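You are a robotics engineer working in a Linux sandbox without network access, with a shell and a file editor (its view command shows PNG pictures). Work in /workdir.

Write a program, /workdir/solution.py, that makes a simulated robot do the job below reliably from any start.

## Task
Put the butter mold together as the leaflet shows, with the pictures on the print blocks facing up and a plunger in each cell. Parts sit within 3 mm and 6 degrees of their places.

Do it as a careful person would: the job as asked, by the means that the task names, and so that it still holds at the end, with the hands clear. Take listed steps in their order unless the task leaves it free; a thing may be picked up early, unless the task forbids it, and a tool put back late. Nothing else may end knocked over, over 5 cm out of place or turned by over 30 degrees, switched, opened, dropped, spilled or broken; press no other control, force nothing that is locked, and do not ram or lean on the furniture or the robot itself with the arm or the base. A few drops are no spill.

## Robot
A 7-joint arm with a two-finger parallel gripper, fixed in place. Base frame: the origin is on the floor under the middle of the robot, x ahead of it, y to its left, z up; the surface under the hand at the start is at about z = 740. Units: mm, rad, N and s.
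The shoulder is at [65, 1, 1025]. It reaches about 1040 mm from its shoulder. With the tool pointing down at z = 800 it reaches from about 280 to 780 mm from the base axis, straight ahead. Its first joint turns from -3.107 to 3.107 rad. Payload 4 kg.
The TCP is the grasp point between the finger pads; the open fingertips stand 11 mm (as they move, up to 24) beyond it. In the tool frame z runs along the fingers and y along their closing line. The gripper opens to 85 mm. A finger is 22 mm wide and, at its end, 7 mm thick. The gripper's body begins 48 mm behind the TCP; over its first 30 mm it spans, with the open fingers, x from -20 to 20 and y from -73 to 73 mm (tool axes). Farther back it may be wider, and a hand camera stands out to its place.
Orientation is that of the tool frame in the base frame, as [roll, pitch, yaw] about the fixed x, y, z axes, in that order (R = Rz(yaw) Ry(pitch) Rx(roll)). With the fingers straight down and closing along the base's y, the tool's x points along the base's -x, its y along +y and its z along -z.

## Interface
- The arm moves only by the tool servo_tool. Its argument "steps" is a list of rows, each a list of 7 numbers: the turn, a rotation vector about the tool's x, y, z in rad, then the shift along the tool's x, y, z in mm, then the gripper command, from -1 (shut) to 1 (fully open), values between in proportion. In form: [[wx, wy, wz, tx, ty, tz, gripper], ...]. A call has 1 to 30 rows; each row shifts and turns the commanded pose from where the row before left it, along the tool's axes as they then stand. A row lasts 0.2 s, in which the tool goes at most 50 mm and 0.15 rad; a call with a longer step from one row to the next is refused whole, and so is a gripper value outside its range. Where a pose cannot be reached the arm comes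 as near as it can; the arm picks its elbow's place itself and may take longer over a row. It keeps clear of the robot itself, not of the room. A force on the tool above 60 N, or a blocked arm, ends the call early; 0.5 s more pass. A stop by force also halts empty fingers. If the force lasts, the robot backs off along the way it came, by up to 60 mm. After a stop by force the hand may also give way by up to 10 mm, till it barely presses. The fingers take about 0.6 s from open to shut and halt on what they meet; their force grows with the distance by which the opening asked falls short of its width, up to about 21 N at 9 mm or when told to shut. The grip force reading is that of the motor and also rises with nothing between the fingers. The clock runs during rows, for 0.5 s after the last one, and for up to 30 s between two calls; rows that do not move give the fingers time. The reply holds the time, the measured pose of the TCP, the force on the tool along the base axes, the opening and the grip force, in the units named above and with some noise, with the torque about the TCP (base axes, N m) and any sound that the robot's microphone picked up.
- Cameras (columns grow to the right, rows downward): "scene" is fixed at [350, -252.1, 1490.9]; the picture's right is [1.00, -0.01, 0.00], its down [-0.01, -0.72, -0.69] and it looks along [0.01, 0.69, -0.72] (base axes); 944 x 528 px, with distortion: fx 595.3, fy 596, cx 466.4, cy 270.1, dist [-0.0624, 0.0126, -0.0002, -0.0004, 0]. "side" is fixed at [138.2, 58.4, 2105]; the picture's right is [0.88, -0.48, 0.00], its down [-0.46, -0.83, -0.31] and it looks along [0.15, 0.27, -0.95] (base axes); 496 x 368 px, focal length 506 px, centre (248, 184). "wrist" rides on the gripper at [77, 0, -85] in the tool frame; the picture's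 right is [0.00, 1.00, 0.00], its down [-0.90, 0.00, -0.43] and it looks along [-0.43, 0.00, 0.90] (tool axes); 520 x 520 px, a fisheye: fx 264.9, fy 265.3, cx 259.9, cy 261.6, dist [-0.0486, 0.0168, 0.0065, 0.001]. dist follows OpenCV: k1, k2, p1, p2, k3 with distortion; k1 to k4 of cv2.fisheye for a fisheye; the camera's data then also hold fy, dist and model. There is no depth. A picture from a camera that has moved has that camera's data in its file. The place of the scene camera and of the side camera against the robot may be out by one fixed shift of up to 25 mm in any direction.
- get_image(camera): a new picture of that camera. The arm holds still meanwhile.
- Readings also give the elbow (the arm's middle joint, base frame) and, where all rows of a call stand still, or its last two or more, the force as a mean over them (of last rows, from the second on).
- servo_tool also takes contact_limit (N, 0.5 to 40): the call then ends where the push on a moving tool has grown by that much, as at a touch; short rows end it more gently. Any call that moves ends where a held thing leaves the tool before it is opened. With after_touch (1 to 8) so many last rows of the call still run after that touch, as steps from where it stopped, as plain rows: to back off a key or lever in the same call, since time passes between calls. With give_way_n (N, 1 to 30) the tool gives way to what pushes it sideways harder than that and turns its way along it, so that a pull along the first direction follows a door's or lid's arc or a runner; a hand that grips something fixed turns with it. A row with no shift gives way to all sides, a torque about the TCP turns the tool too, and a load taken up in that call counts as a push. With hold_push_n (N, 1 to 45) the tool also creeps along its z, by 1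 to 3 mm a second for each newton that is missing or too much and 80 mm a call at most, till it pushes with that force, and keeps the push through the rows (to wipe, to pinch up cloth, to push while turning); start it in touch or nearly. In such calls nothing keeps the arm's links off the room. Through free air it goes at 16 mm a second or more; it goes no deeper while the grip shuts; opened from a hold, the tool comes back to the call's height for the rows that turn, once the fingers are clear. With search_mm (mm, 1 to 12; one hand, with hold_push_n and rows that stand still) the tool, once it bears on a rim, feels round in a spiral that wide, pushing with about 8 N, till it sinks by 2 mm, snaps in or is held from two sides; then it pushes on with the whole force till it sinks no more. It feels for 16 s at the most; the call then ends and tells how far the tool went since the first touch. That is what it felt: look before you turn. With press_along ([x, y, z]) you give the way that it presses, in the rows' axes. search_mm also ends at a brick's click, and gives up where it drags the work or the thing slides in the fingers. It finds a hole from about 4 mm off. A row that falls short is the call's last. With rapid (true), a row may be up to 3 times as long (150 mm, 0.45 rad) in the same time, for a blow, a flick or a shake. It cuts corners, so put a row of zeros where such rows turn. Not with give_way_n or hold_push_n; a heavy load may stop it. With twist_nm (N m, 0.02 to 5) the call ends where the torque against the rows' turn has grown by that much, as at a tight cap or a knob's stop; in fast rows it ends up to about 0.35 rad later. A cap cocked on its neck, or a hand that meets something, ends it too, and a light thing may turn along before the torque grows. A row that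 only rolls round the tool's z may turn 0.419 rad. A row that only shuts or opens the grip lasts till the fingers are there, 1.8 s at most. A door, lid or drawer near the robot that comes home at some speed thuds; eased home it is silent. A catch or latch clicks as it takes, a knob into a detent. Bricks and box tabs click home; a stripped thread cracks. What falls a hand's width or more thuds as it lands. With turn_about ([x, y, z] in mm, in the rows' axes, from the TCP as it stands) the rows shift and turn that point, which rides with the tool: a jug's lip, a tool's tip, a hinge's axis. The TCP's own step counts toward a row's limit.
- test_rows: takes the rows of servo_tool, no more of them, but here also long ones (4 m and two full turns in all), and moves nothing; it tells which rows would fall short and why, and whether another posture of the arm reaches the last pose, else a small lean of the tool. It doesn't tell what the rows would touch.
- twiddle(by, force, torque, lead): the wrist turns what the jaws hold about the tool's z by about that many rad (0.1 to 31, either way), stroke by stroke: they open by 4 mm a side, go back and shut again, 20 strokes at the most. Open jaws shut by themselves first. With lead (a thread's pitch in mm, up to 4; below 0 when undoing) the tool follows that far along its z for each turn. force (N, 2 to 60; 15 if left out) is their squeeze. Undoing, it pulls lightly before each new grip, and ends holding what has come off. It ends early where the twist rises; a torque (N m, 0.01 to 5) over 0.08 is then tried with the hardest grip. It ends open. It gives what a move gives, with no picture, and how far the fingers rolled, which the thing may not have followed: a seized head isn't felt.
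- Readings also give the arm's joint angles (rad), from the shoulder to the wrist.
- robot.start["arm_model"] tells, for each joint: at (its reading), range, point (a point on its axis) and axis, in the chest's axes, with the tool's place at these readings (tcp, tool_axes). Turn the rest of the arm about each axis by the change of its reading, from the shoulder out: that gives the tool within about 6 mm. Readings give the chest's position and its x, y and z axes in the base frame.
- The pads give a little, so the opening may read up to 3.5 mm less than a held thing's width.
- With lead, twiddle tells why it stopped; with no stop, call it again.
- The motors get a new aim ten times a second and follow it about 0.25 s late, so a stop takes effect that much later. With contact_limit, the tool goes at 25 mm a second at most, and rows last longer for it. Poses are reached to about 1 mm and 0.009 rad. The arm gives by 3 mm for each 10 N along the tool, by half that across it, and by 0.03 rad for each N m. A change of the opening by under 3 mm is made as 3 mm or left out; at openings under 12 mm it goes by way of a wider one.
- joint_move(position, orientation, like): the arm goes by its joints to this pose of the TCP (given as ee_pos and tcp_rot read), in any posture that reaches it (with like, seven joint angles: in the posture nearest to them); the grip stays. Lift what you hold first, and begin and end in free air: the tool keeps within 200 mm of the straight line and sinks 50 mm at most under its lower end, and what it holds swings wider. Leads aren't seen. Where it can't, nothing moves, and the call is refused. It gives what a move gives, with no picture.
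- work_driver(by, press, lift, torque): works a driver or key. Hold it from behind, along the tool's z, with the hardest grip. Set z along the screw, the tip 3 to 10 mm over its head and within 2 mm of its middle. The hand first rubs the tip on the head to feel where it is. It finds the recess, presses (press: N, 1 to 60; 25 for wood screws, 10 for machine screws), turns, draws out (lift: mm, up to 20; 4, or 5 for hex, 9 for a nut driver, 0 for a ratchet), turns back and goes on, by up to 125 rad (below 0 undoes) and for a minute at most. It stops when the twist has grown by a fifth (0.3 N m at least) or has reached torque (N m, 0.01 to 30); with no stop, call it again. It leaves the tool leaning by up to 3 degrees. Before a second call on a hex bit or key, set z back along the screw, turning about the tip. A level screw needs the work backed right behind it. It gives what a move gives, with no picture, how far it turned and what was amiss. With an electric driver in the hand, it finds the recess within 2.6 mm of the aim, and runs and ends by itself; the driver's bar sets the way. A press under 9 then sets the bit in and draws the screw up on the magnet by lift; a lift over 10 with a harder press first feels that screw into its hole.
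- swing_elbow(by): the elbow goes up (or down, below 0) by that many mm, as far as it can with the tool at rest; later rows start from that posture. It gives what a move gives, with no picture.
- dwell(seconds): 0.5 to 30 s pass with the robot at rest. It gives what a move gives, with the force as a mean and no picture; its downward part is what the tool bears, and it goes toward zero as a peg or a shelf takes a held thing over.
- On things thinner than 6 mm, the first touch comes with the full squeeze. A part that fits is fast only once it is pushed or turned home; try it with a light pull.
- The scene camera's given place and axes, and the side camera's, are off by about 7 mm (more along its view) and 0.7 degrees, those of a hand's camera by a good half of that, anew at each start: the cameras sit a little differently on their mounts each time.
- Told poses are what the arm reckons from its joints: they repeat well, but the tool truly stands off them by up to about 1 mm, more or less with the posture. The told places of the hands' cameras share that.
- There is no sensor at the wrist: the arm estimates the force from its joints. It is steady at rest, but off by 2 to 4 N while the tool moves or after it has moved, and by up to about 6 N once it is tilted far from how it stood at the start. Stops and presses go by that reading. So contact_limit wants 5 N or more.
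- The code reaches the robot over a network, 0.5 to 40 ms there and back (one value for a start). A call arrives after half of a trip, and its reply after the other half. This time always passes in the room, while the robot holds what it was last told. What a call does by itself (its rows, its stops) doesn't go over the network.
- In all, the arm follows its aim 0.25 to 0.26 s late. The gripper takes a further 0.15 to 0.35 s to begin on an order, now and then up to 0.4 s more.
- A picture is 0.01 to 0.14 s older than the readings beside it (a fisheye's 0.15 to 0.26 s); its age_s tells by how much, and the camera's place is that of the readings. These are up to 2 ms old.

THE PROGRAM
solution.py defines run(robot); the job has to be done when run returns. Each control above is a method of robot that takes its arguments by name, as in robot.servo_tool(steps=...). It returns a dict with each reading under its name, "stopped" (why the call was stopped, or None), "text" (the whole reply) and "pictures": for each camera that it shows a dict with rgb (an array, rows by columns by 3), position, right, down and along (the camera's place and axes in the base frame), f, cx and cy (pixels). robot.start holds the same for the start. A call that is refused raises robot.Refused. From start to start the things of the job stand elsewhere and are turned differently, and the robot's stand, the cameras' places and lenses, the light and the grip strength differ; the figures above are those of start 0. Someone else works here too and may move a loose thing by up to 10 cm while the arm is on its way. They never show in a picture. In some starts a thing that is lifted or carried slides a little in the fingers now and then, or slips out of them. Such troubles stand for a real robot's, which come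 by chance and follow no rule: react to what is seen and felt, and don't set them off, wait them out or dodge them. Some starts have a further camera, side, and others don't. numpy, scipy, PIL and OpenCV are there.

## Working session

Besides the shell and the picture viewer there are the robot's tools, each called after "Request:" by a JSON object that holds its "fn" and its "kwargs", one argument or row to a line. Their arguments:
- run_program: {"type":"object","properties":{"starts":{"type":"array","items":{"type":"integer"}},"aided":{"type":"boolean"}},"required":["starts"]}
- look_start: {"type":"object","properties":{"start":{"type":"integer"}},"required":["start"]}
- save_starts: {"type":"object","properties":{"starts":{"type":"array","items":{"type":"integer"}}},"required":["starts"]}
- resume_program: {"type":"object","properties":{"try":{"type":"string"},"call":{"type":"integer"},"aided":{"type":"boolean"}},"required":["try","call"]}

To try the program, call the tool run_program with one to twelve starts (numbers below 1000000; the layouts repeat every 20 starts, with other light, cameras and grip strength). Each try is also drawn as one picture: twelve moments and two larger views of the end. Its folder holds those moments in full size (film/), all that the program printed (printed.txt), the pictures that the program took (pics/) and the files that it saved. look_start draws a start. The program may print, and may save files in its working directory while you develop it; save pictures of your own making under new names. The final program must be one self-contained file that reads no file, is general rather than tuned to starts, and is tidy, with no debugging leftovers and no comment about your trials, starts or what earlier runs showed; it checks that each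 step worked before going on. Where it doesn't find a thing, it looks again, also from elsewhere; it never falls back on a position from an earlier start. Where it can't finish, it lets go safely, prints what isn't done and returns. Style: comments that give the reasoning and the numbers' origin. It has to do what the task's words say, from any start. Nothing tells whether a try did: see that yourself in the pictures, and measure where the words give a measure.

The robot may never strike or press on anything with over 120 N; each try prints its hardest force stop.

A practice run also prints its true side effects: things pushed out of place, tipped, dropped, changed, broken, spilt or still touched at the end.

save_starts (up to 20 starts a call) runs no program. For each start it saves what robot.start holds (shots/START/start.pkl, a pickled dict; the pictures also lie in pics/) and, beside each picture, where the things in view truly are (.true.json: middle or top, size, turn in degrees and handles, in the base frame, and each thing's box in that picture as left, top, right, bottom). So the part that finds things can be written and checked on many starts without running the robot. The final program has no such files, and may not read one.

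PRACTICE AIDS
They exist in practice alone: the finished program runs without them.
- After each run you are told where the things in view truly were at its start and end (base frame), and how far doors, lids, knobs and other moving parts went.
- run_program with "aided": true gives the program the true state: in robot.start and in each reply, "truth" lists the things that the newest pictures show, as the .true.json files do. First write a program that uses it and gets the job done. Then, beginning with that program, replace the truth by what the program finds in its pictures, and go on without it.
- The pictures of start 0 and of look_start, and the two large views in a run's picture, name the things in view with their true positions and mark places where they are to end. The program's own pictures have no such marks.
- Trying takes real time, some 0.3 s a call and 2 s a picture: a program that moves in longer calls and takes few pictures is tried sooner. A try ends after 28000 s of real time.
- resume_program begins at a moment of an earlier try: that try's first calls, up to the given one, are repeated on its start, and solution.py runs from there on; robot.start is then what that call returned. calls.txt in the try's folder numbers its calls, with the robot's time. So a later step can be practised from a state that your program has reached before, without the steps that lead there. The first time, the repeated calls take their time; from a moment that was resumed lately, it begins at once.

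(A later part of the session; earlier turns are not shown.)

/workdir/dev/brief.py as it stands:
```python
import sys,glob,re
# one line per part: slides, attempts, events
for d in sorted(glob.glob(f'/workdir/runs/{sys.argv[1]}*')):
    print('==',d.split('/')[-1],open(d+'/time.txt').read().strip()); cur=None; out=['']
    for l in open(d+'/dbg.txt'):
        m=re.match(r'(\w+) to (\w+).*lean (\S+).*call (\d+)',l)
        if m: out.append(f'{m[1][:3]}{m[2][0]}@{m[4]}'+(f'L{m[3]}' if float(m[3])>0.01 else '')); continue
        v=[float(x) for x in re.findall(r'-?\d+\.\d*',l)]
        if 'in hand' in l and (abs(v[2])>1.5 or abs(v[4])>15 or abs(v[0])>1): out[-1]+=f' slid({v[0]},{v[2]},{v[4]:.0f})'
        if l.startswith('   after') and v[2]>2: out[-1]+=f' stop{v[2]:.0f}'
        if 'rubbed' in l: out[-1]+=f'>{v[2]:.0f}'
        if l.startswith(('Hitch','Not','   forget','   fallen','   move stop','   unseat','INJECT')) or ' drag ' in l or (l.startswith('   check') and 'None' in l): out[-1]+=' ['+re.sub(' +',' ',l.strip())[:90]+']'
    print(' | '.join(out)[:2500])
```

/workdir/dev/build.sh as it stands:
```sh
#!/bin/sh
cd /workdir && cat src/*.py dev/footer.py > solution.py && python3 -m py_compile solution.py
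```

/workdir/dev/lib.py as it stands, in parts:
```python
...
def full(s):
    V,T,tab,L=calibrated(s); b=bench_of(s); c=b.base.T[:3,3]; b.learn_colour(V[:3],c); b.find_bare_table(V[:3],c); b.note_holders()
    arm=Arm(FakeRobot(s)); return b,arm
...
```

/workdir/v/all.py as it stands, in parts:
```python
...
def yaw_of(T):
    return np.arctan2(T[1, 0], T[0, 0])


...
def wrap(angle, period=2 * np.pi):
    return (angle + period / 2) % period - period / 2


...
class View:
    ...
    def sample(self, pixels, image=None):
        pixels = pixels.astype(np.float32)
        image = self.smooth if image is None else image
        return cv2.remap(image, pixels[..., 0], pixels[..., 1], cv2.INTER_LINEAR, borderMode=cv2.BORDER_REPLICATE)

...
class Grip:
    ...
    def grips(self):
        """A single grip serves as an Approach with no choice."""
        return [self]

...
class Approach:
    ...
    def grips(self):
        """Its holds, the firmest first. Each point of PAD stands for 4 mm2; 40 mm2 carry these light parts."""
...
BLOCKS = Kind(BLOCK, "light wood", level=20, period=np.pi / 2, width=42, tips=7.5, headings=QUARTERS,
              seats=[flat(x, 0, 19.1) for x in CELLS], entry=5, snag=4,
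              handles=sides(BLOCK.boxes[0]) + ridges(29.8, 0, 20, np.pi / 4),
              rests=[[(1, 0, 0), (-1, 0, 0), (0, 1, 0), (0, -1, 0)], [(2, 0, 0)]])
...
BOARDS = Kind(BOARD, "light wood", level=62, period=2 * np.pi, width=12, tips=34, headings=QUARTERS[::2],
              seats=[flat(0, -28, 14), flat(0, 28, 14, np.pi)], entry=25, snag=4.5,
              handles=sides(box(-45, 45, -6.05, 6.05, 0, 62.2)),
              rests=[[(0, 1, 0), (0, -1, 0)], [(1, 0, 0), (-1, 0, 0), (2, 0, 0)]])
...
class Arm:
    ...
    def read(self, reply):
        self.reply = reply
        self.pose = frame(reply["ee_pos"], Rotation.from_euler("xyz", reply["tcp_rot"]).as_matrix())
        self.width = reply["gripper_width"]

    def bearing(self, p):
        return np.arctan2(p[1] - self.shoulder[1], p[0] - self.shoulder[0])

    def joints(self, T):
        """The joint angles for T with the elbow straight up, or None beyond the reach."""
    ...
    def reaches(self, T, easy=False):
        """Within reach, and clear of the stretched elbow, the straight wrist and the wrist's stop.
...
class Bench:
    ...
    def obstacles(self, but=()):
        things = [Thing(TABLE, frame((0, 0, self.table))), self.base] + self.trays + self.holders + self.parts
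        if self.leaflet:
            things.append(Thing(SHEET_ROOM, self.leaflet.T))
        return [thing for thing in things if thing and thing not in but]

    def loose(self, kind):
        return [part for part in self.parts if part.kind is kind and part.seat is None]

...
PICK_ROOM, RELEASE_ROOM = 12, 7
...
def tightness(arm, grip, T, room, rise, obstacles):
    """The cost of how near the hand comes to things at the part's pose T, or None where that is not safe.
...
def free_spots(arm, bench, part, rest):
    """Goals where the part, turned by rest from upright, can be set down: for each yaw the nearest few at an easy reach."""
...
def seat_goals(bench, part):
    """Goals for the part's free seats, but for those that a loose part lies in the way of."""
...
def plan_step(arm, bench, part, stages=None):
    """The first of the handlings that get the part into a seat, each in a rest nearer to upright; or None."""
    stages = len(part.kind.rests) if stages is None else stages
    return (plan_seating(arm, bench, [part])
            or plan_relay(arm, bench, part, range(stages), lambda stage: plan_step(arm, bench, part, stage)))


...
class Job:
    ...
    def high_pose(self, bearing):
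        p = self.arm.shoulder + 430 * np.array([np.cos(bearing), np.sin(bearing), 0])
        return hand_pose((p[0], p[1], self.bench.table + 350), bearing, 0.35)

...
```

View /workdir/runs/037_start103/film.png

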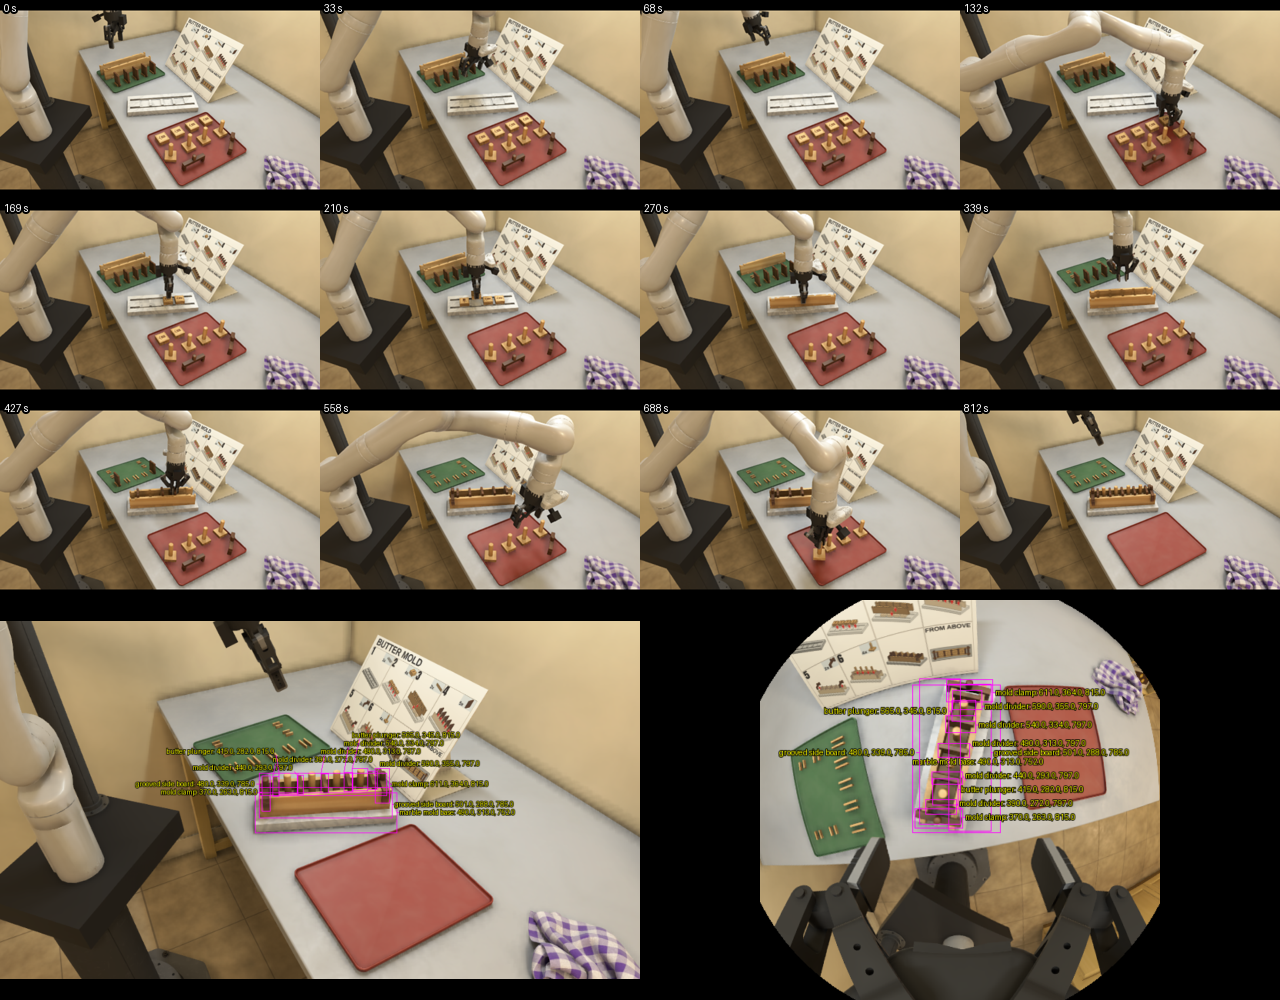

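```bash
cd /workdir; export OMP_NUM_THREADS=1 OPENBLAS_NUM_THREADS=1; cat > v/tb.py <<'E'
exec(open('/workdir/dev/lib.py').read())
import time
for a in BOARDS.approaches[:96]:
    z=a.tool[:3,2]; x=a.tool[:3,0]
    if a.tool[:3,1].sum()<0: continue
    g=next((g for g in a.grips if g.fits),None)
    print(round(a.width),'z',z,'x',x,len(a.grips),None if g is None else (round(g.cost,2),g.tool[:3,3].round(),g.pads[:3,3].round()))
E
timeout 500 python3 v/tb.py
```

```text
12 z [ 0.  0. -1.] x [-1.  0.  0.] 385 (0.0, array([ 0.,  0., 41.]), array([ 0., -0., 31.]))
12 z [-0.26  0.   -0.97] x [-0.97  0.    0.26] 379 (0.0, array([ 2., -0., 40.]), array([ 0., -0., 31.]))
12 z [-0.5   0.   -0.87] x [-0.87  0.    0.5 ] 383 (0.03, array([ 3., -0., 46.]), array([-2.,  0., 37.]))
12 z [-0.71  0.   -0.71] x [-0.71  0.    0.71] 393 (0.09, array([10., -0., 55.]), array([ 3., -0., 48.]))
12 z [-0.87  0.   -0.5 ] x [-0.5   0.    0.87] 402 (0.16, array([31., -0., 66.]), array([21., -0., 56.]))
12 z [-0.97  0.   -0.26] x [-0.26  0.    0.97] 407 None
12 z [-1.  0. -0.] x [-0.  0.  1.] 407 None
12 z [-0.97  0.    0.26] x [ 0.26 -0.    0.97] 407 None
12 z [-0.87  0.    0.5 ] x [ 0.5  -0.    0.87] 402 None
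12 z [-0.71  0.    0.71] x [ 0.71 -0.    0.71] 393 (0.17, array([32., -0., -8.]), array([22., -0.,  6.]))
12 z [-0.5   0.    0.87] x [ 0.87 -0.    0.5 ] 383 (0.05, array([ 5., -0., 13.]), array([ 0., -0., 21.]))
12 z [-0.26  0.    0.97] x [ 0.97 -0.    0.26] 379 (0.0, array([ 2., -0., 22.]), array([ 0.,  0., 31.]))
12 z [-0.  0.  1.] x [ 1. -0.  0.] 385 (0.0, array([ 0., -0., 22.]), array([-0.,  0., 31.]))
12 z [ 0.26 -0.    0.97] x [ 0.97 -0.   -0.26] 379 (0.0, array([-2.,  0., 22.]), array([-0.,  0., 31.]))
12 z [ 0.5  -0.    0.87] x [ 0.87 -0.   -0.5 ] 383 (0.03, array([-3.,  0., 16.]), array([ 2., -0., 25.]))
12 z [ 0.71 -0.    0.71] x [ 0.71 -0.   -0.71] 393 (0.08, array([-2.,  0.,  7.]), array([ 4., -0., 15.]))
12 z [ 0.87 -0.    0.5 ] x [ 0.5  -0.   -0.87] 402 (0.25, array([-20.,   0., -10.]), array([-9.,  0.,  4.]))
12 z [ 0.97 -0.    0.26] x [ 0.26 -0.   -0.97] 407 None
12 z [ 1. -0.  0.] x [ 0. -0. -1.] 407 None
12 z [ 0.97 -0.   -0.26] x [-0.26  0.   -0.97] 407 None
12 z [ 0.87 -0.   -0.5 ] x [-0.5   0.   -0.87] 402 None
12 z [ 0.71 -0.   -0.71] x [-0.71  0.   -0.71] 393 (0.17, array([-32.,   0.,  70.]), array([-22.,   0.,  57.]))
12 z [ 0.5  -0.   -0.87] x [-0.87  0.   -0.5 ] 383 (0.03, array([-3.,  0., 46.]), array([ 2., -0., 37.]))
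12 z [ 0.26 -0.   -0.97] x [-0.97  0.   -0.26] 379 (0.0, array([-2.,  0., 40.]), array([-0.,  0., 31.]))
62 z [ 0.  1. -0.] x [-1.  0.  0.] 198 (0.0, array([ 0., -9., 31.]), array([ 0., -0., 31.]))
62 z [-0.26  0.97 -0.  ] x [-0.97 -0.26  0.  ] 194 (0.0, array([ 2., -9., 31.]), array([ 0.,  0., 31.]))
62 z [-0.5   0.87  0.  ] x [-0.87 -0.5   0.  ] 209 (0.0, array([ 3., -6., 31.]), array([-0., -0., 31.]))
62 z [-0.71  0.71  0.  ] x [-0.71 -0.71  0.  ] 236 (0.0, array([ 2., -2., 31.]), array([-0.,  0., 31.]))
62 z [-0.87  0.5   0.  ] x [-0.5  -0.87  0.  ] 245 (0.32, array([  7., -16.,  31.]), array([ 0., -3., 31.]))
62 z [-0.97  0.26  0.  ] x [-0.26 -0.97  0.  ] 237 None
62 z [-1.  0.  0.] x [-0. -1.  0.] 249 None
62 z [-0.97 -0.26  0.  ] x [ 0.26 -0.97  0.  ] 237 None
62 z [-0.87 -0.5   0.  ] x [ 0.5  -0.87 -0.  ] 245 None
62 z [-0.71 -0.71  0.  ] x [ 0.71 -0.71 -0.  ] 236 (0.16, array([38., 10., 31.]), array([32.,  1., 31.]))
62 z [-0.5  -0.87  0.  ] x [ 0.87 -0.5  -0.  ] 209 (0.0, array([ 3.,  6., 31.]), array([ 0., -0., 31.]))
62 z [-0.26 -0.97  0.  ] x [ 0.97 -0.26 -0.  ] 194 (0.0, array([ 2.,  9., 31.]), array([ 0., -0., 31.]))
62 z [-0. -1.  0.] x [ 1. -0. -0.] 198 (0.0, array([ 0.,  9., 31.]), array([ 0., -0., 31.]))
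62 z [ 0.26 -0.97  0.  ] x [ 0.97  0.26 -0.  ] 194 (0.0, array([-2.,  9., 31.]), array([-0.,  0., 31.]))
62 z [ 0.5  -0.87 -0.  ] x [ 0.87  0.5  -0.  ] 209 (0.0, array([-2.,  3., 31.]), array([ 0.,  0., 31.]))
62 z [ 0.71 -0.71 -0.  ] x [ 0.71  0.71 -0.  ] 236 (0.0, array([-2.,  2., 31.]), array([ 0.,  0., 31.]))
62 z [ 0.87 -0.5  -0.  ] x [ 0.5   0.87 -0.  ] 245 (0.11, array([-11.,  12.,  31.]), array([-5.,  2., 31.]))
62 z [ 0.97 -0.26 -0.  ] x [ 0.26  0.97 -0.  ] 237 None
62 z [ 1. -0. -0.] x [ 0.  1. -0.] 249 None
62 z [ 0.97  0.26 -0.  ] x [-0.26  0.97 -0.  ] 237 None
62 z [ 0.87  0.5  -0.  ] x [-0.5   0.87  0.  ] 245 None
62 z [ 0.71  0.71 -0.  ] x [-0.71  0.71  0.  ] 236 (0.16, array([-38., -10.,  31.]), array([-32.,  -1.,  31.]))
62 z [ 0.5   0.87 -0.  ] x [-0.87  0.5   0.  ] 209 (0.0, array([-2., -3., 31.]), array([ 0., -0., 31.]))
62 z [ 0.26  0.97 -0.  ] x [-0.97  0.26  0.  ] 194 (0.0, array([-2., -9., 31.]), array([-0., -0., 31.]))
```

```bash
cd /workdir; export OMP_NUM_THREADS=1 OPENBLAS_NUM_THREADS=1; cat > dev/t_board.py <<'E'
"""From which on-end poses does a board get to a seat?"""
exec(open('/workdir/dev/lib.py').read())
import time
for s in map(int,sys.argv[1:]):
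    b,arm=full(s); arm.aim=Job.high_pose(type('x',(),{'arm':arm,'bench':b}),arm.bearing(b.base.T[:3,3]))
    for i,p in enumerate(b.loose(BLOCKS)): p.seat=i; p.T=b.base.T@BLOCKS.seats[i]
    part=b.loose(BOARDS)[0]; t=time.time(); n=[0]*5; ex=None
    seats=seat_goals(b,part); obs=b.obstacles(but=[part])
    A=[]
    for a in BOARDS.approaches:
        g=next((g for g in a.grips[:150] if g.fits),None) if a.width<20 and -0.9<a.tool[2,2]<-0.25 else None
        if g:
            r=[(arm.reaches(x.T@g.tool),tightness(arm,g,x.T,RELEASE_ROOM,35,obs) is not None) for x in seats]
            print('  lean %.2f'%np.arcsin(a.tool[2,0]),r,arm.joints(seats[0].T@g.tool))
            if any(x[1] for x in r): A.append(g)
    spots=[g for rest in BOARDS.rests[1] for g in free_spots(arm,b,part,rest)]
    n[0]=len(spots)
    for g in spots:
        ok=[a for a in A if (g.T@a.tool)[2,2]<-0.25 and arm.reaches(g.T@a.tool)]
        n[1]+=bool(ok)
        ok=[a for a in ok if tightness(arm,a,g.T,PICK_ROOM,20,obs) is not None]
        n[2]+=bool(ok)
    print(s,'base r %.0f'%np.linalg.norm((b.base.T[:3,3]-arm.shoulder)[:2]),'mold vs radial %.0f'%np.degrees(wrap(yaw_of(b.base.T)-arm.bearing(b.base.T[:3,3]),np.pi)),n,round(time.time()-t),flush=True)
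E
timeout 550 python3 dev/t_board.py 0 1 3 4
```

```text
  lean 0.52 [(True, False), (True, False)] [ 1.42  0.71  0.    1.93  0.96  0.64 -2.22]
  lean 0.79 [(True, True), (True, True)] [ 1.59  0.79  0.    1.96  1.21  0.86 -2.61]
  lean -0.52 [(True, False), (True, False)] [ 0.85  0.93  0.    1.36 -0.4   1.25 -0.62]
  lean 0.52 [(True, False), (True, False)] [ 0.85  0.93  0.    1.36 -0.4   1.25  2.52]
  lean 0.79 [(True, True), (True, True)] [ 0.76  1.09  0.    1.13 -0.5   1.56  2.57]
  lean -0.52 [(True, False), (True, False)] [1.42 0.71 0.   1.93 0.96 0.64 0.92]
0 base r 505 mold vs radial -63 [128, 48, 34, 0, 0] 6
  lean 0.52 [(True, False), (True, False)] [ 1.15  1.06  0.    1.06  0.48  1.31 -2.24]
  lean 0.79 [(True, True), (True, True)] [ 1.25  1.2   0.    0.86  0.64  1.58 -2.3 ]
  lean -0.52 [(True, False), (True, False)] [ 0.64  0.92  0.    1.4  -0.65  0.96 -1.11]
  lean 0.52 [(True, False), (True, False)] [ 0.64  0.92  0.    1.4  -0.65  0.96  2.03]
  lean 0.79 [(True, True), (False, False)] [ 0.51  1.    0.    1.37 -0.88  1.13  2.28]
  lean -0.52 [(True, False), (True, False)] [1.15 1.06 0.   1.06 0.48 1.31 0.9 ]
1 base r 607 mold vs radial 77 [128, 64, 44, 0, 0] 4
  lean 0.52 [(False, False), (False, False)] [ 0.66  0.65  0.    2.11  2.33  0.18 -2.57]
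  lean 0.79 [(False, False), (False, False)] [ 0.72  0.72  0.    2.34  2.78  0.7  -3.1 ]
  lean -0.52 [(True, False), (False, False)] [ 0.54  1.18  0.    0.77 -0.07  1.71 -0.13]
  lean 0.52 [(False, False), (False, False)] [ 0.54  1.18  0.    0.77 -0.07  1.71  3.01]
  lean 0.79 [(False, False), (False, False)] None
  lean -0.52 [(False, False), (True, False)] [0.66 0.65 0.   2.11 2.33 0.18 0.57]
3 base r 532 mold vs radial -14 [128, 0, 0, 0, 0] 3
  lean 0.52 [(True, False), (True, False)] [ 0.26  0.8   0.    1.7   0.66  0.9  -2.31]
  lean 0.79 [(True, True), (True, True)] [ 0.4   0.91  0.    1.63  0.81  1.13 -2.51]
  lean -0.52 [(True, False), (True, False)] [-0.38  0.83  0.    1.62 -0.59  0.99 -0.78]
  lean 0.52 [(True, False), (True, False)] [-0.38  0.83  0.    1.62 -0.59  0.99  2.36]
  lean 0.79 [(True, True), (True, True)] [-0.5   0.95  0.    1.5  -0.71  1.24  2.51]
  lean -0.52 [(True, False), (True, False)] [0.26 0.8  0.   1.7  0.66 0.9  0.83]
4 base r 502 mold vs radial -86 [128, 76, 48, 0, 0] 3
```

```bash
cd /workdir; export OMP_NUM_THREADS=1 OPENBLAS_NUM_THREADS=1; cat > dev/t_board2.py <<'E'
"""A flat board: does the planner get it to a seat?"""
exec(open('/workdir/dev/lib.py').read())
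import time,random
_hr=has_routes
def has_routes(arm,bench,part,grip,goal):
    t=time.time(); r=_hr(arm,bench,part,grip,goal)
    if LOUD: print('     routes',bool(r),'w',round(grip.width),'from',part.T[2,:3].round(1),'to',goal.T[2,:3].round(1),goal.T[:3,3].round(),goal.seat,'%.1fs'%(time.time()-t),flush=True)
    return r
LOUD=int(os.environ.get('LOUD',0))
for s in map(int,sys.argv[1:]):
    b,arm=full(s); arm.aim=Job.high_pose(type('x',(),{'arm':arm,'bench':b}),arm.bearing(b.base.T[:3,3]))
    for i,p in enumerate(b.loose(BLOCKS)): p.seat=i; p.T=b.base.T@BLOCKS.seats[i]
    part=b.loose(BOARDS)[0]; rnd=random.Random(s)
    spots=[g for rest in BOARDS.rests[2][:2] for g in free_spots(arm,b,part,rest)]
    for g in rnd.sample(spots,int(os.environ.get('N',2))):
        part.T=g.T; t=time.time(); plan=plan_step(arm,b,part)
        print(s,g.T[:3,3].round(),'r %.0f'%np.linalg.norm((g.T[:3,3]-arm.shoulder)[:2]),'vs radial %.0f'%np.degrees(wrap(yaw_of(g.T)-arm.bearing(g.T[:3,3]),np.pi)),bool(plan),round(time.time()-t),flush=True)
E
LOUD=1 timeout 280 python3 dev/t_board2.py 4 | head -70
```

```text
     routes True w 62 from [0. 1. 0.] to [1. 0. 0.] [ 550. -263.  889.] None 0.7s
     routes True w 12 from [1. 0. 0.] to [0. 0. 1.] [421.  28. 739.] None 1.2s
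     routes True w 12 from [0. 0. 1.] to [0. 0. 1.] [589. -31. 753.] 1 0.2s
4 [452. -12. 745.] r 392 vs radial -88 True 12
     routes True w 62 from [0. 1. 0.] to [1. 0. 0.] [ 550. -263.  889.] None 0.6s
     routes True w 12 from [1. 0. 0.] to [0. 0. 1.] [421.  28. 739.] None 2.0s
     routes True w 12 from [0. 0. 1.] to [0. 0. 1.] [589. -31. 753.] 1 0.2s
4 [430. -20. 745.] r 370 vs radial -64 True 12
```

```bash
cd /workdir; export OMP_NUM_THREADS=1 OPENBLAS_NUM_THREADS=1; (N=3 timeout 560 python3 dev/t_board2.py 0 2 6 8 10 12 14 16 18 > v/a.txt &  N=3 timeout 560 python3 dev/t_board2.py 1 3 5 7 9 11 13 15 17 19 > v/b.txt; wait); cat v/a.txt v/b.txt
```

```text
1 [319. 418. 746.] r 492 vs radial 77 True 32
1 [319. 418. 746.] r 492 vs radial 77 True 26
1 [275. 374. 746.] r 431 vs radial 75 True 32Traceback (most recent call last):
  File "/workdir/dev/t_board2.py", line 15, in <module>
    for g in rnd.sample(spots,int(os.environ.get('N',2))):
             ~~~~~~~~~~^^^^^^^^^^^^^^^^^^^^^^^^^^^^^^^^^^
    raise ValueError("Sample larger than population or is negative")
ValueError: Sample larger than population or is negative
Traceback (most recent call last):
  File "/workdir/dev/t_board2.py", line 15, in <module>
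    for g in rnd.sample(spots,int(os.environ.get('N',2))):
             ~~~~~~~~~~^^^^^^^^^^^^^^^^^^^^^^^^^^^^^^^^^^
ValueError: Sample larger than population or is negative
```

```bash
cd /workdir; sh dev/build.sh; echo "INJECT.update(board=1,p=0.6,rows=(5,24),until='clamp')" >> solution.py; python3 -m py_compile solution.py
```

```text
(no output)
```

Request:
{"fn": "run_program", "kwargs": {
  "starts": [0,3,6,9,12,15]
}}

```text
start 0: the program ran to its end; ended at 5031 s after 2486 calls; force stops 0; side effects: none; picture: runs/038_start0/film.png
truly, at the start (base frame, mm): marble mold base middle [281.0, 454.0, 752.0], turned 1.0 degrees; print block middle [360.0, 209.0, 754.0], turned -42.0 degrees; print block middle [408.0, 261.0, 754.0], turned -42.0 degrees; print block middle [455.0, 312.0, 754.0], turned -42.0 degrees; print block middle [674.0, 396.0, 750.0], turned 118.0 degrees; grooved side board middle [-9.0, 739.0, 775.0], turned 45.0 degrees; grooved side board middle [33.0, 697.0, 775.0], turned 45.0 degrees; mold divider middle [13.0, 562.0, 777.0], turned 45.0 degrees; mold divider middle [52.0, 601.0, 777.0], turned 45.0 degrees; mold divider middle [90.0, 640.0, 777.0], turned 45.0 degrees; mold divider middle [129.0, 680.0, 777.0], turned 45.0 degrees; mold divider middle [168.0, 719.0, 777.0], turned 45.0 degrees; mold clamp middle [655.0, 303.0, 767.0], turned -134.0 degrees; mold clamp middle [568.0, 228.0, 771.0], turned 164.0 degrees; butter plunger middle [418.0, 156.0, 780.0], turned -42.0 degrees; butter plunger middle [471.0, 235.0, 780.0], turned -155.0 degrees
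truly, at the end (base frame, mm): marble mold base middle [281.0, 454.0, 752.0], turned 1.0 degrees; print block middle [359.0, 210.0, 754.0], turned 22.0 degrees; print block middle [200.0, 463.0, 769.0], turned 2.0 degrees; print block middle [254.0, 463.0, 769.0], turned 2.0 degrees; print block middle [309.0, 465.0, 769.0], turned 91.0 degrees; grooved side board middle [202.0, 594.0, 886.0], turned 157.0 degrees; grooved side board middle [281.0, 426.0, 785.0], turned 1.0 degrees; mold divider middle [13.0, 562.0, 777.0], turned 45.0 degrees; mold divider middle [52.0, 601.0, 777.0], turned 45.0 degrees; mold divider middle [90.0, 640.0, 777.0], turned 45.0 degrees; mold divider middle [129.0, 680.0, 777.0], turned 45.0 degrees; mold divider middle [168.0, 719.0, 777.0], turned 45.0 degrees; mold clamp middle [655.0, 303.0, 767.0], turned -134.0 degrees; mold clamp middle [568.0, 228.0, 771.0], turned 164.0 degrees; butter plunger middle [462.0, 314.0, 780.0], turned -23.0 degrees; butter plunger middle [471.0, 235.0, 780.0], turned -155.0 degrees
 there is no place to look from
Hitch: there is no place to look from
Hitch: there is no place to look from
Hitch: there is no place to look from
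Hitch: there is no place to look from
Hitch: there is no place to look from
Hitch: there is no place to look from
Not done: too many steps went wrong. Not in place: 1 of the blocks, 1 of the boards, 5 of the dividers, 2 of the clamps, 4 of the plungers.

start 3: the program ran to its end; ended at 1446 s after 571 calls; force stops 0; side effects: none; picture: runs/038_start3/film.png
truly, at the start (base frame, mm): marble mold base middle [490.0, 313.0, 752.0], turned 23.0 degrees; print block middle [550.0, 105.0, 754.0], turned -45.0 degrees; print block middle [600.0, 154.0, 754.0], turned -45.0 degrees; print block middle [649.0, 204.0, 754.0], turned -45.0 degrees; print block middle [699.0, 253.0, 754.0], turned -45.0 degrees; grooved side board middle [180.0, 584.0, 775.0], turned 51.0 degrees; grooved side board middle [226.0, 546.0, 775.0], turned 51.0 degrees; mold divider middle [219.0, 410.0, 777.0], turned 51.0 degrees; mold divider middle [253.0, 453.0, 777.0], turned 51.0 degrees; mold divider middle [288.0, 496.0, 777.0], turned 51.0 degrees; mold divider middle [323.0, 538.0, 777.0], turned 51.0 degrees; mold divider middle [358.0, 581.0, 777.0], turned 51.0 degrees; mold clamp middle [684.0, 27.0, 771.0], turned -45.0 degrees; mold clamp middle [807.0, 150.0, 771.0], turned 175.0 degrees; butter plunger middle [601.0, 37.0, 780.0], turned -77.0 degrees; butter plunger middle [655.0, 99.0, 780.0], turned -45.0 degrees
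truly, at the end (base frame, mm): marble mold base middle [490.0, 313.0, 752.0], turned 23.0 degrees; print block middle [415.0, 282.0, 769.0], turned 23.0 degrees; print block middle [465.0, 303.0, 769.0], turned -67.0 degrees; print block middle [515.0, 324.0, 769.0], turned -67.0 degrees; print block middle [565.0, 344.0, 769.0], turned -67.0 degrees; grooved side board middle [500.0, 287.0, 785.0], turned 23.0 degrees; grooved side board middle [208.0, 560.0, 760.0], turned 51.0 degrees; mold divider middle [370.0, 414.0, 773.0], turned 45.0 degrees; mold divider middle [311.0, 374.0, 773.0], turned -22.0 degrees; mold divider middle [391.0, 453.0, 773.0], turned 45.0 degrees; mold divider middle [451.0, 413.0, 773.0], turned 23.0 degrees; mold divider middle [430.0, 495.0, 773.0], turned 45.0 degrees; mold clamp middle [684.0, 27.0, 771.0], turned -45.0 degrees; mold clamp middle [807.0, 150.0, 771.0], turned 175.0 degrees; butter plunger middle [601.0, 37.0, 780.0], turned -77.0 degrees; butter plunger middle [655.0, 99.0, 780.0], turned -45.0 degrees
INJECT at row 15
Hitch: a board slipped out
Hitch: a board is not where it was
Not done: no board can be taken. Not in place: 1 of the boards, 5 of the dividers, 2 of the clamps, 4 of the plungers.

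start 6: the program ran to its end; ended at 387 s after 176 calls; force stops 0; side effects: none; picture: runs/038_start6/film.png
truly, at the start (base frame, mm): marble mold base middle [471.0, 332.0, 752.0], turned 63.0 degrees; print block middle [582.0, 65.0, 754.0], turned -48.0 degrees; print block middle [633.0, 112.0, 754.0], turned -48.0 degrees; print block middle [685.0, 159.0, 754.0], turned -48.0 degrees; print block middle [748.0, 202.0, 754.0], turned 67.0 degrees; grooved side board middle [200.0, 564.0, 775.0], turned 58.0 degrees; grooved side board middle [251.0, 531.0, 775.0], turned 58.0 degrees; mold divider middle [259.0, 396.0, 777.0], turned 58.0 degrees; mold divider middle [289.0, 442.0, 777.0], turned 58.0 degrees; mold divider middle [318.0, 488.0, 777.0], turned 58.0 degrees; mold divider middle [348.0, 535.0, 777.0], turned 58.0 degrees; mold divider middle [377.0, 581.0, 777.0], turned 58.0 degrees; mold clamp middle [885.0, 114.0, 767.0], turned 31.0 degrees; mold clamp middle [833.0, 82.0, 771.0], turned 79.0 degrees; butter plunger middle [634.0, 7.0, 780.0], turned -48.0 degrees; butter plunger middle [712.0, 20.0, 780.0], turned 140.0 degrees
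truly, at the end (base frame, mm): marble mold base middle [471.0, 332.0, 752.0], turned 63.0 degrees; print block middle [483.0, 357.0, 769.0], turned -27.0 degrees; print block middle [460.0, 309.0, 769.0], turned -27.0 degrees; print block middle [435.0, 260.0, 769.0], turned -27.0 degrees; print block middle [507.0, 405.0, 769.0], turned 153.0 degrees; grooved side board middle [193.0, 572.0, 760.0], turned 47.0 degrees; grooved side board middle [497.0, 320.0, 785.0], turned 63.0 degrees; mold divider middle [259.0, 396.0, 777.0], turned 58.0 degrees; mold divider middle [289.0, 442.0, 777.0], turned 58.0 degrees; mold divider middle [318.0, 488.0, 777.0], turned 58.0 degrees; mold divider middle [348.0, 535.0, 777.0], turned 58.0 degrees; mold divider middle [377.0, 581.0, 777.0], turned 58.0 degrees; mold clamp middle [885.0, 114.0, 767.0], turned 31.0 degrees; mold clamp middle [833.0, 82.0, 771.0], turned 79.0 degrees; butter plunger middle [634.0, 7.0, 780.0], turned -48.0 degrees; butter plunger middle [712.0, 20.0, 780.0], turned 140.0 degrees
INJECT at row 8
Hitch: a board slipped out
Not done: no board can be taken. Not in place: 1 of the boards, 5 of the dividers, 2 of the clamps, 4 of the plungers.

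start 9: the program ran to its end; ended at 1285 s after 544 calls; force stops 0; side effects: none; picture: runs/038_start9/film.png
truly, at the start (base frame, mm): marble mold base middle [348.0, 454.0, 752.0], turned 133.0 degrees; print block middle [408.0, 170.0, 754.0], turned -46.0 degrees; print block middle [458.0, 219.0, 754.0], turned -46.0 degrees; print block middle [508.0, 268.0, 754.0], turned -46.0 degrees; print block middle [645.0, 420.0, 750.0], turned 15.0 degrees; grooved side board middle [39.0, 694.0, 775.0], turned 48.0 degrees; grooved side board middle [83.0, 654.0, 775.0], turned 48.0 degrees; mold divider middle [68.0, 519.0, 777.0], turned 48.0 degrees; mold divider middle [105.0, 559.0, 777.0], turned 48.0 degrees; mold divider middle [142.0, 600.0, 777.0], turned 48.0 degrees; mold divider middle [180.0, 641.0, 777.0], turned 48.0 degrees; mold divider middle [217.0, 681.0, 777.0], turned 48.0 degrees; mold clamp middle [575.0, 91.0, 769.0], turned -111.0 degrees; mold clamp middle [620.0, 178.0, 771.0], turned 146.0 degrees; butter plunger middle [508.0, 57.0, 780.0], turned 79.0 degrees; butter plunger middle [512.0, 163.0, 780.0], turned -46.0 degrees
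truly, at the end (base frame, mm): marble mold base middle [348.0, 454.0, 752.0], turned 133.0 degrees; print block middle [330.0, 474.0, 769.0], turned -47.0 degrees; print block middle [367.0, 435.0, 769.0], turned -47.0 degrees; print block middle [404.0, 395.0, 769.0], turned -47.0 degrees; print block middle [292.0, 513.0, 769.0], turned 43.0 degrees; grooved side board middle [368.0, 473.0, 785.0], turned 133.0 degrees; grooved side board middle [327.0, 435.0, 785.0], turned -47.0 degrees; mold divider middle [347.0, 454.0, 797.0], turned -48.0 degrees; mold divider middle [311.0, 494.0, 797.0], turned -47.0 degrees; mold divider middle [421.0, 375.0, 797.0], turned -48.0 degrees; mold divider middle [385.0, 415.0, 797.0], turned -47.0 degrees; mold divider middle [274.0, 534.0, 797.0], turned -47.0 degrees; mold clamp middle [577.0, 90.0, 769.0], turned -111.0 degrees; mold clamp middle [621.0, 178.0, 771.0], turned 146.0 degrees; butter plunger middle [509.0, 56.0, 780.0], turned 79.0 degrees; butter plunger middle [513.0, 162.0, 780.0], turned -46.0 degrees
INJECT at row 11
Hitch: a board slipped out

start 12: the program ran to its end; ended at 1278 s after 786 calls; force stops 0; side effects: none; picture: runs/038_start12/film.png
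truly, at the start (base frame, mm): marble mold base middle [482.0, -177.0, 752.0], turned -176.0 degrees; print block middle [353.0, -325.0, 754.0], turned -88.0 degrees; print block middle [423.0, -322.0, 754.0], turned -88.0 degrees; print block middle [493.0, -320.0, 754.0], turned -88.0 degrees; print block middle [563.0, -318.0, 754.0], turned -88.0 degrees; grooved side board middle [440.0, 313.0, 775.0], turned 10.0 degrees; grooved side board middle [451.0, 254.0, 775.0], turned 10.0 degrees; mold divider middle [358.0, 156.0, 777.0], turned 10.0 degrees; mold divider middle [412.0, 166.0, 777.0], turned 10.0 degrees; mold divider middle [466.0, 176.0, 777.0], turned 10.0 degrees; mold divider middle [520.0, 186.0, 777.0], turned 10.0 degrees; mold divider middle [574.0, 196.0, 777.0], turned 10.0 degrees; mold clamp middle [369.0, -473.0, 771.0], turned 58.0 degrees; mold clamp middle [503.0, -481.0, 771.0], turned 128.0 degrees; butter plunger middle [355.0, -403.0, 780.0], turned -88.0 degrees; butter plunger middle [425.0, -400.0, 780.0], turned -88.0 degrees
truly, at the end (base frame, mm): marble mold base middle [482.0, -177.0, 752.0], turned -176.0 degrees; print block middle [563.0, -171.0, 769.0], turned -86.0 degrees; print block middle [509.0, -174.0, 769.0], turned -86.0 degrees; print block middle [455.0, -179.0, 769.0], turned -87.0 degrees; print block middle [402.0, -182.0, 769.0], turned -87.0 degrees; grooved side board middle [440.0, 313.0, 775.0], turned 10.0 degrees; grooved side board middle [421.0, 10.0, 746.0], turned 9.0 degrees; mold divider middle [358.0, 156.0, 777.0], turned 10.0 degrees; mold divider middle [412.0, 166.0, 777.0], turned 10.0 degrees; mold divider middle [466.0, 176.0, 777.0], turned 10.0 degrees; mold divider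 middle [520.0, 186.0, 777.0], turned 10.0 degrees; mold divider middle [574.0, 196.0, 777.0], turned 10.0 degrees; mold clamp middle [369.0, -473.0, 771.0], turned 58.0 degrees; mold clamp middle [503.0, -481.0, 771.0], turned 128.0 degrees; butter plunger middle [355.0, -403.0, 780.0], turned -88.0 degrees; butter plunger middle [425.0, -400.0, 780.0], turned -88.0 degrees
 look from
Hitch: there is no place to look from
Hitch: there is no place to look from
Hitch: there is no place to look from
Hitch: there is no place to look from
Hitch: there is no place to look from
Hitch: there is no place to look from
Hitch: there is no place to look from
Not done: too many steps went wrong. Not in place: 2 of the boards, 5 of the dividers, 2 of the clamps, 4 of the plungers.

start 15: the program ran to its end; ended at 753 s after 362 calls; force stops 0; side effects: none; picture: runs/038_start15/film.png
truly, at the start (base frame, mm): marble mold base middle [478.0, 79.0, 752.0], turned -132.0 degrees; print block middle [357.0, -158.0, 754.0], turned -88.0 degrees; print block middle [427.0, -156.0, 754.0], turned -88.0 degrees; print block middle [497.0, -153.0, 754.0], turned -88.0 degrees; print block middle [760.0, -216.0, 750.0], turned -68.0 degrees; grooved side board middle [442.0, 486.0, 775.0], turned 3.0 degrees; grooved side board middle [445.0, 426.0, 775.0], turned 3.0 degrees; mold divider middle [339.0, 341.0, 777.0], turned 3.0 degrees; mold divider middle [394.0, 343.0, 777.0], turned 3.0 degrees; mold divider middle [449.0, 346.0, 777.0], turned 3.0 degrees; mold divider middle [504.0, 349.0, 777.0], turned 3.0 degrees; mold divider middle [559.0, 351.0, 777.0], turned 3.0 degrees; mold clamp middle [415.0, -327.0, 769.0], turned 0.0 degrees;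 mold clamp middle [605.0, -306.0, 769.0], turned -144.0 degrees; butter plunger middle [360.0, -236.0, 780.0], turned -88.0 degrees; butter plunger middle [430.0, -234.0, 780.0], turned -88.0 degrees
truly, at the end (base frame, mm): marble mold base middle [478.0, 79.0, 752.0], turned -132.0 degrees; print block middle [454.0, 65.0, 769.0], turned -42.0 degrees; print block middle [526.0, 145.0, 769.0], turned -42.0 degrees; print block middle [490.0, 105.0, 769.0], turned -42.0 degrees; print block middle [417.0, 25.0, 769.0], turned -42.0 degrees; grooved side board middle [423.0, 134.0, 762.0], turned -135.0 degrees; grooved side board middle [499.0, 60.0, 785.0], turned 48.0 degrees; mold divider middle [339.0, 340.0, 777.0], turned 3.0 degrees; mold divider middle [394.0, 343.0, 777.0], turned 3.0 degrees; mold divider middle [449.0, 346.0, 777.0], turned 3.0 degrees; mold divider middle [504.0, 349.0, 777.0], turned 3.0 degrees; mold divider middle [559.0, 351.0, 777.0], turned 3.0 degrees; mold clamp middle [415.0, -327.0, 769.0], turned 0.0 degrees; mold clamp middle [605.0, -306.0, 769.0], turned -144.0 degrees; butter plunger middle [360.0, -236.0, 780.0], turned -88.0 degrees; butter plunger middle [430.0, -234.0, 780.0], turned -88.0 degrees
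Hitch: a block is not where it was
INJECT at row 15
Hitch: a board slipped out
Hitch: a board does not go in
Not done: there is no place to set a board down. Not in place: 1 of the boards, 5 of the dividers, 2 of the clamps, 4 of the plungers.
```

```bash
cd /workdir; python3 dev/brief.py 038 | cut -c1-1700
```

```text
== 038_start0 6527 s real, 4142 s cpu
 | blo0@40 | blo1@58L0.02 [Hitch: a block slipped out] [fallen block [457.8 315.7 743.8] [-0. 0. 1.] 0.83 True None] | blo1@85 | blo3@104 | blo2@123L0.15 | boa0@149 [INJECT at row 14] [Hitch: a board slipped out] [fallen board [282.8 421.5 762. ] [ 0. -0.7 0.8] 0.88 False None] | boaN@183L0.75 | boa0@217 | boa1@240L0.3 stop24 stop24 stop22 stop22 stop23 stop23 stop24 stop22 stop23 stop22 [Hitch: a board does not go in] slid(0.0,-6.2,-0) | boa1@371 stop25 stop23 stop24 stop24 stop24 stop23 stop23 stop25 stop23 stop24 [Hitch: a board does not go in] | boa1@501 stop25 stop24 stop23 stop24 stop25 stop24 stop25 stop23 stop25 stop22 [Hitch: a board does not go in] | boa1@630L0.45 slid(-0.0,-2.3,-0) stop23 stop22 stop22 stop23 stop21 [move stop: fell short [1.862, 0.737, 0.75, 1.684, -0.068, 0.71, -1.227]] [Hitch: the arm was held up] | boa1@716 stop24 stop22 stop23 stop23 stop23 stop23 stop24 stop23 stop23 stop24 [Hitch: a board does not go in] | boa1@845 stop22 stop23 stop21 [move stop: fell short [0.885, 0.754, -0.45, 1.449, 0.358, 1.047, 1.747]] [Hitch: the arm was held up] | boa1@917L0.45 stop24 stop24 stop25 stop24 stop24 stop25 stop24 stop24 stop25 stop24 [Hitch: a board does not go in] | boa1@1047 stop24 stop22 [move stop: fell short [0.862, 0.744, -0.485, 1.456, 0.379, 1.012, 1.738]] [Hitch: the arm was held up] | boa1@1113 slid(0.0,-5.0,0) stop24 stop23 stop24 stop24 stop23 stop24 stop23 stop20 [move stop: fell short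 [1.456, 0.719, 0.538, 1.473, -0.4, 1.042, -0.799]] [Hitch: the arm was held up] slid(-0.0,-7.5,0) | boa1@1220L0.45 stop24 stop24 stop24 stop24 stop24 stop22 stop21 stop23 stop22 stop24 [Hitch: a board does not go in] | boa1@1349 stop25 stop24 stop23 stop24
== 038_start12 905 s real, 167 s cpu
 | blo0@40 | blo1@57 | blo2@76 | blo3@93 | boa0@120 [INJECT at row 9] [Hitch: a board slipped out] [fallen board [464.9 90.3 745.4] [-0. 1. 0.] 0.97 False None] [board drag [-49.5 -49.5 0. ] call 155] [Hitch: there is no place to look from] [Hitch: there is no place to look from] [Hitch: there is no place to look from] [Hitch: there is no place to look from] [Hitch: there is no place to look from] [Hitch: there is no place to look from] [Hitch: there is no place to look from] [Hitch: there is no place to look from] [Hitch: there is no place to look from] [Hitch: there is no place to look from] [Hitch: there is no place to look from] [Hitch: there is no place to look from] [Hitch: there is no place to look from] [Hitch: there is no place to look from] [Hitch: there is no place to look from] [Hitch: there is no place to look from] [Hitch: there is no place to look from] [Hitch: there is no place to look from] [Hitch: there is no place to look from] [Hitch: there is no place to look from] [Hitch: there is no place to look from] [Hitch: there is no place to look from] [Hitch: there is no place to look from] [Hitch: there is no place to look from] [Hitch: there is no place to look from] [Hitch: there is no place to look from] [Hitch: there is no place to look from] [Hitch: there is no place to look from] [Hitch: there is no place to look from] [Hitch: there is no place to look from] [Hitch: there is no place to look from] [Hitch: there is no place to look from] [Hitch: there is no place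 to look from] [Hitch: there is no place to look from] [Hitch: there is no place to look from] [Hitch: there is no place to look from] [Hitch: there is no place to look from] [Hitch: there is no
== 038_start15 647 s real, 173 s cpu
 | blo3@46 | blo2@63 | blo1@81 slid(0.2,-3.5,1) | blo0@99L0.15 [Hitch: a block is not where it was] [forget block [ 759.9 -216.4 739.8] 3 625] [fallen block [ 724.6 -158.5 739.8] [ 0. -0. 1.] 0.89 True None] | bloN@118L0.26 | blo0@153 | boa0@182 [INJECT at row 15] [Hitch: a board slipped out] [fallen board [502.6 56.6 763.4] [-0. -0.7 0.7] 0.92 False None] | boaN@216L1.03 | boa0@250L0.97 slid(0.0,-5.5,-0) | boa1@275L0.02 stop26 stop26 stop25 stop25 stop25 stop25 stop25 stop25 stop25 stop25 [Hitch: a board does not go in] [Not done: there is no place to set a board down. Not in place: 1 of the boards, 5 of the d]
== 038_start3 1347 s real, 620 s cpu
 | blo3@40 | blo2@58 slid(0.2,-3.1,1) stop4>0 | blo0@77 | blo1@95 stop3>0 | boa0@124 [INJECT at row 15] [Hitch: a board slipped out] [forget board [179.3 584.5 743.3] 328 1706] [fallen board [178.2 585.2 744. ] [-0. -0.1 1. ] 0.75 False None] [fallen board [477. 339.4 766.3] [ 0. -0. 1.] 0.62 False None] | boa1@215L0.05 [Hitch: a board is not where it was] [forget board [477. 339.4 766.3] 555 2081] | boa0@322L0.09 [fallen board [232.1 541.2 759.2] [-0. -1. 0.] 0.92 False None] | divN@403 | divN@437 | divN@470 slid(-0.8,-1.4,-43) | divN@504 | divN@537 [Not done: no board can be taken. Not in place: 1 of the boards, 5 of the dividers, 2 of th]
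== 038_start6 495 s real, 153 s cpu
 | blo0@40 | blo1@57 | blo2@75 | blo3@92L0.15 | boa0@118 | boa1@140 [INJECT at row 8] [Hitch: a board slipped out] [fallen board [215.2 550.7 760.3] [ 0. -1. 0.] 0.93 False None] [Not done: no board can be taken. Not in place: 1 of the boards, 5 of the dividers, 2 of th]
== 038_start9 1144 s real, 442 s cpu
 | blo0@40 | blo2@58 | blo1@76L0.03 | blo3@94L0.45 | boa1@123 [INJECT at row 11] [Hitch: a board slipped out] [forget divider [106.2 559.3 744. ] 406 1057] [forget divider [180.9 640.7 744. ] 205 904] [forget divider [142.9 599.7 744. ] 88 936] [fallen board [222.3 566. 798.3] [-0.3 -0.9 -0.1] 0.91 False None] [fallen divider [179.5 640.4 744.5] [-0.1 0. 1. ] 0.87 False None] [fallen divider [135.3 603. 743.4] [-0.2 -0. 1. ] 0.61 False None] | boaN@244L0.47 slid(-1.9,-2.3,39) [forget board [510.5 295.5 889.9] 107 968] [fallen board [411.3 376.7 791.3] [-0. 0.9 -0.4] 0.9 False None] [forget divider [135.3 603. 743.4] 431 1091] [fallen divider [106.3 558.8 744.4] [ 0. -0. 1.] 0.81 False None] [fallen divider [138.5 605.6 744.7] [0.1 0. 1. ] 0.8 False None] | boaN@322L0.84 | boaN@356L0.52 slid(-3.9,-8.3,-175) [forget board [268.3 333.4 740. ] 1072 2129] [fallen board [282.4 318.4 740. ] [ 0. -0. 1.] 0.92 True None] | boa1@392 slid(0.0,-20.5,0) | boa0@415 | div0@447L0.15 | div1@464L0.21 | div2@482 | div3@499 | div4@517 | cla0@544
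```

```bash
cd /workdir; ls runs/038_start0 runs/038_start0/film; python3 - <<'E'
import cv2,glob,numpy as np
ims=[]
for s in (0,3,6,9,12,15):
    f=sorted(glob.glob(f'/workdir/runs/038_start{s}/film/*'))
    im=cv2.imread(f'/workdir/runs/038_start{s}/film.png')[600:1000,0:640]
    ims.append(im)
cv2.imwrite('/workdir/v/t.png',np.vstack([np.hstack(ims[i:i+2]) for i in (0,2,4)]))
E
```

```text
runs/038_start0:
calls.txt
cases.pkl
dbg.txt
film
film.png
log.pkl
pics
printed.txt
solution.py
states.pkl
time.txt

runs/038_start0/film:
00_0s.png
01_118s.png
02_257s.png
03_523s.png
04_990s.png
05_1352s.png
06_1667s.png
07_2274s.png
08_3102s.png
09_3847s.png
10_4493s.png
11_5031s.png
```

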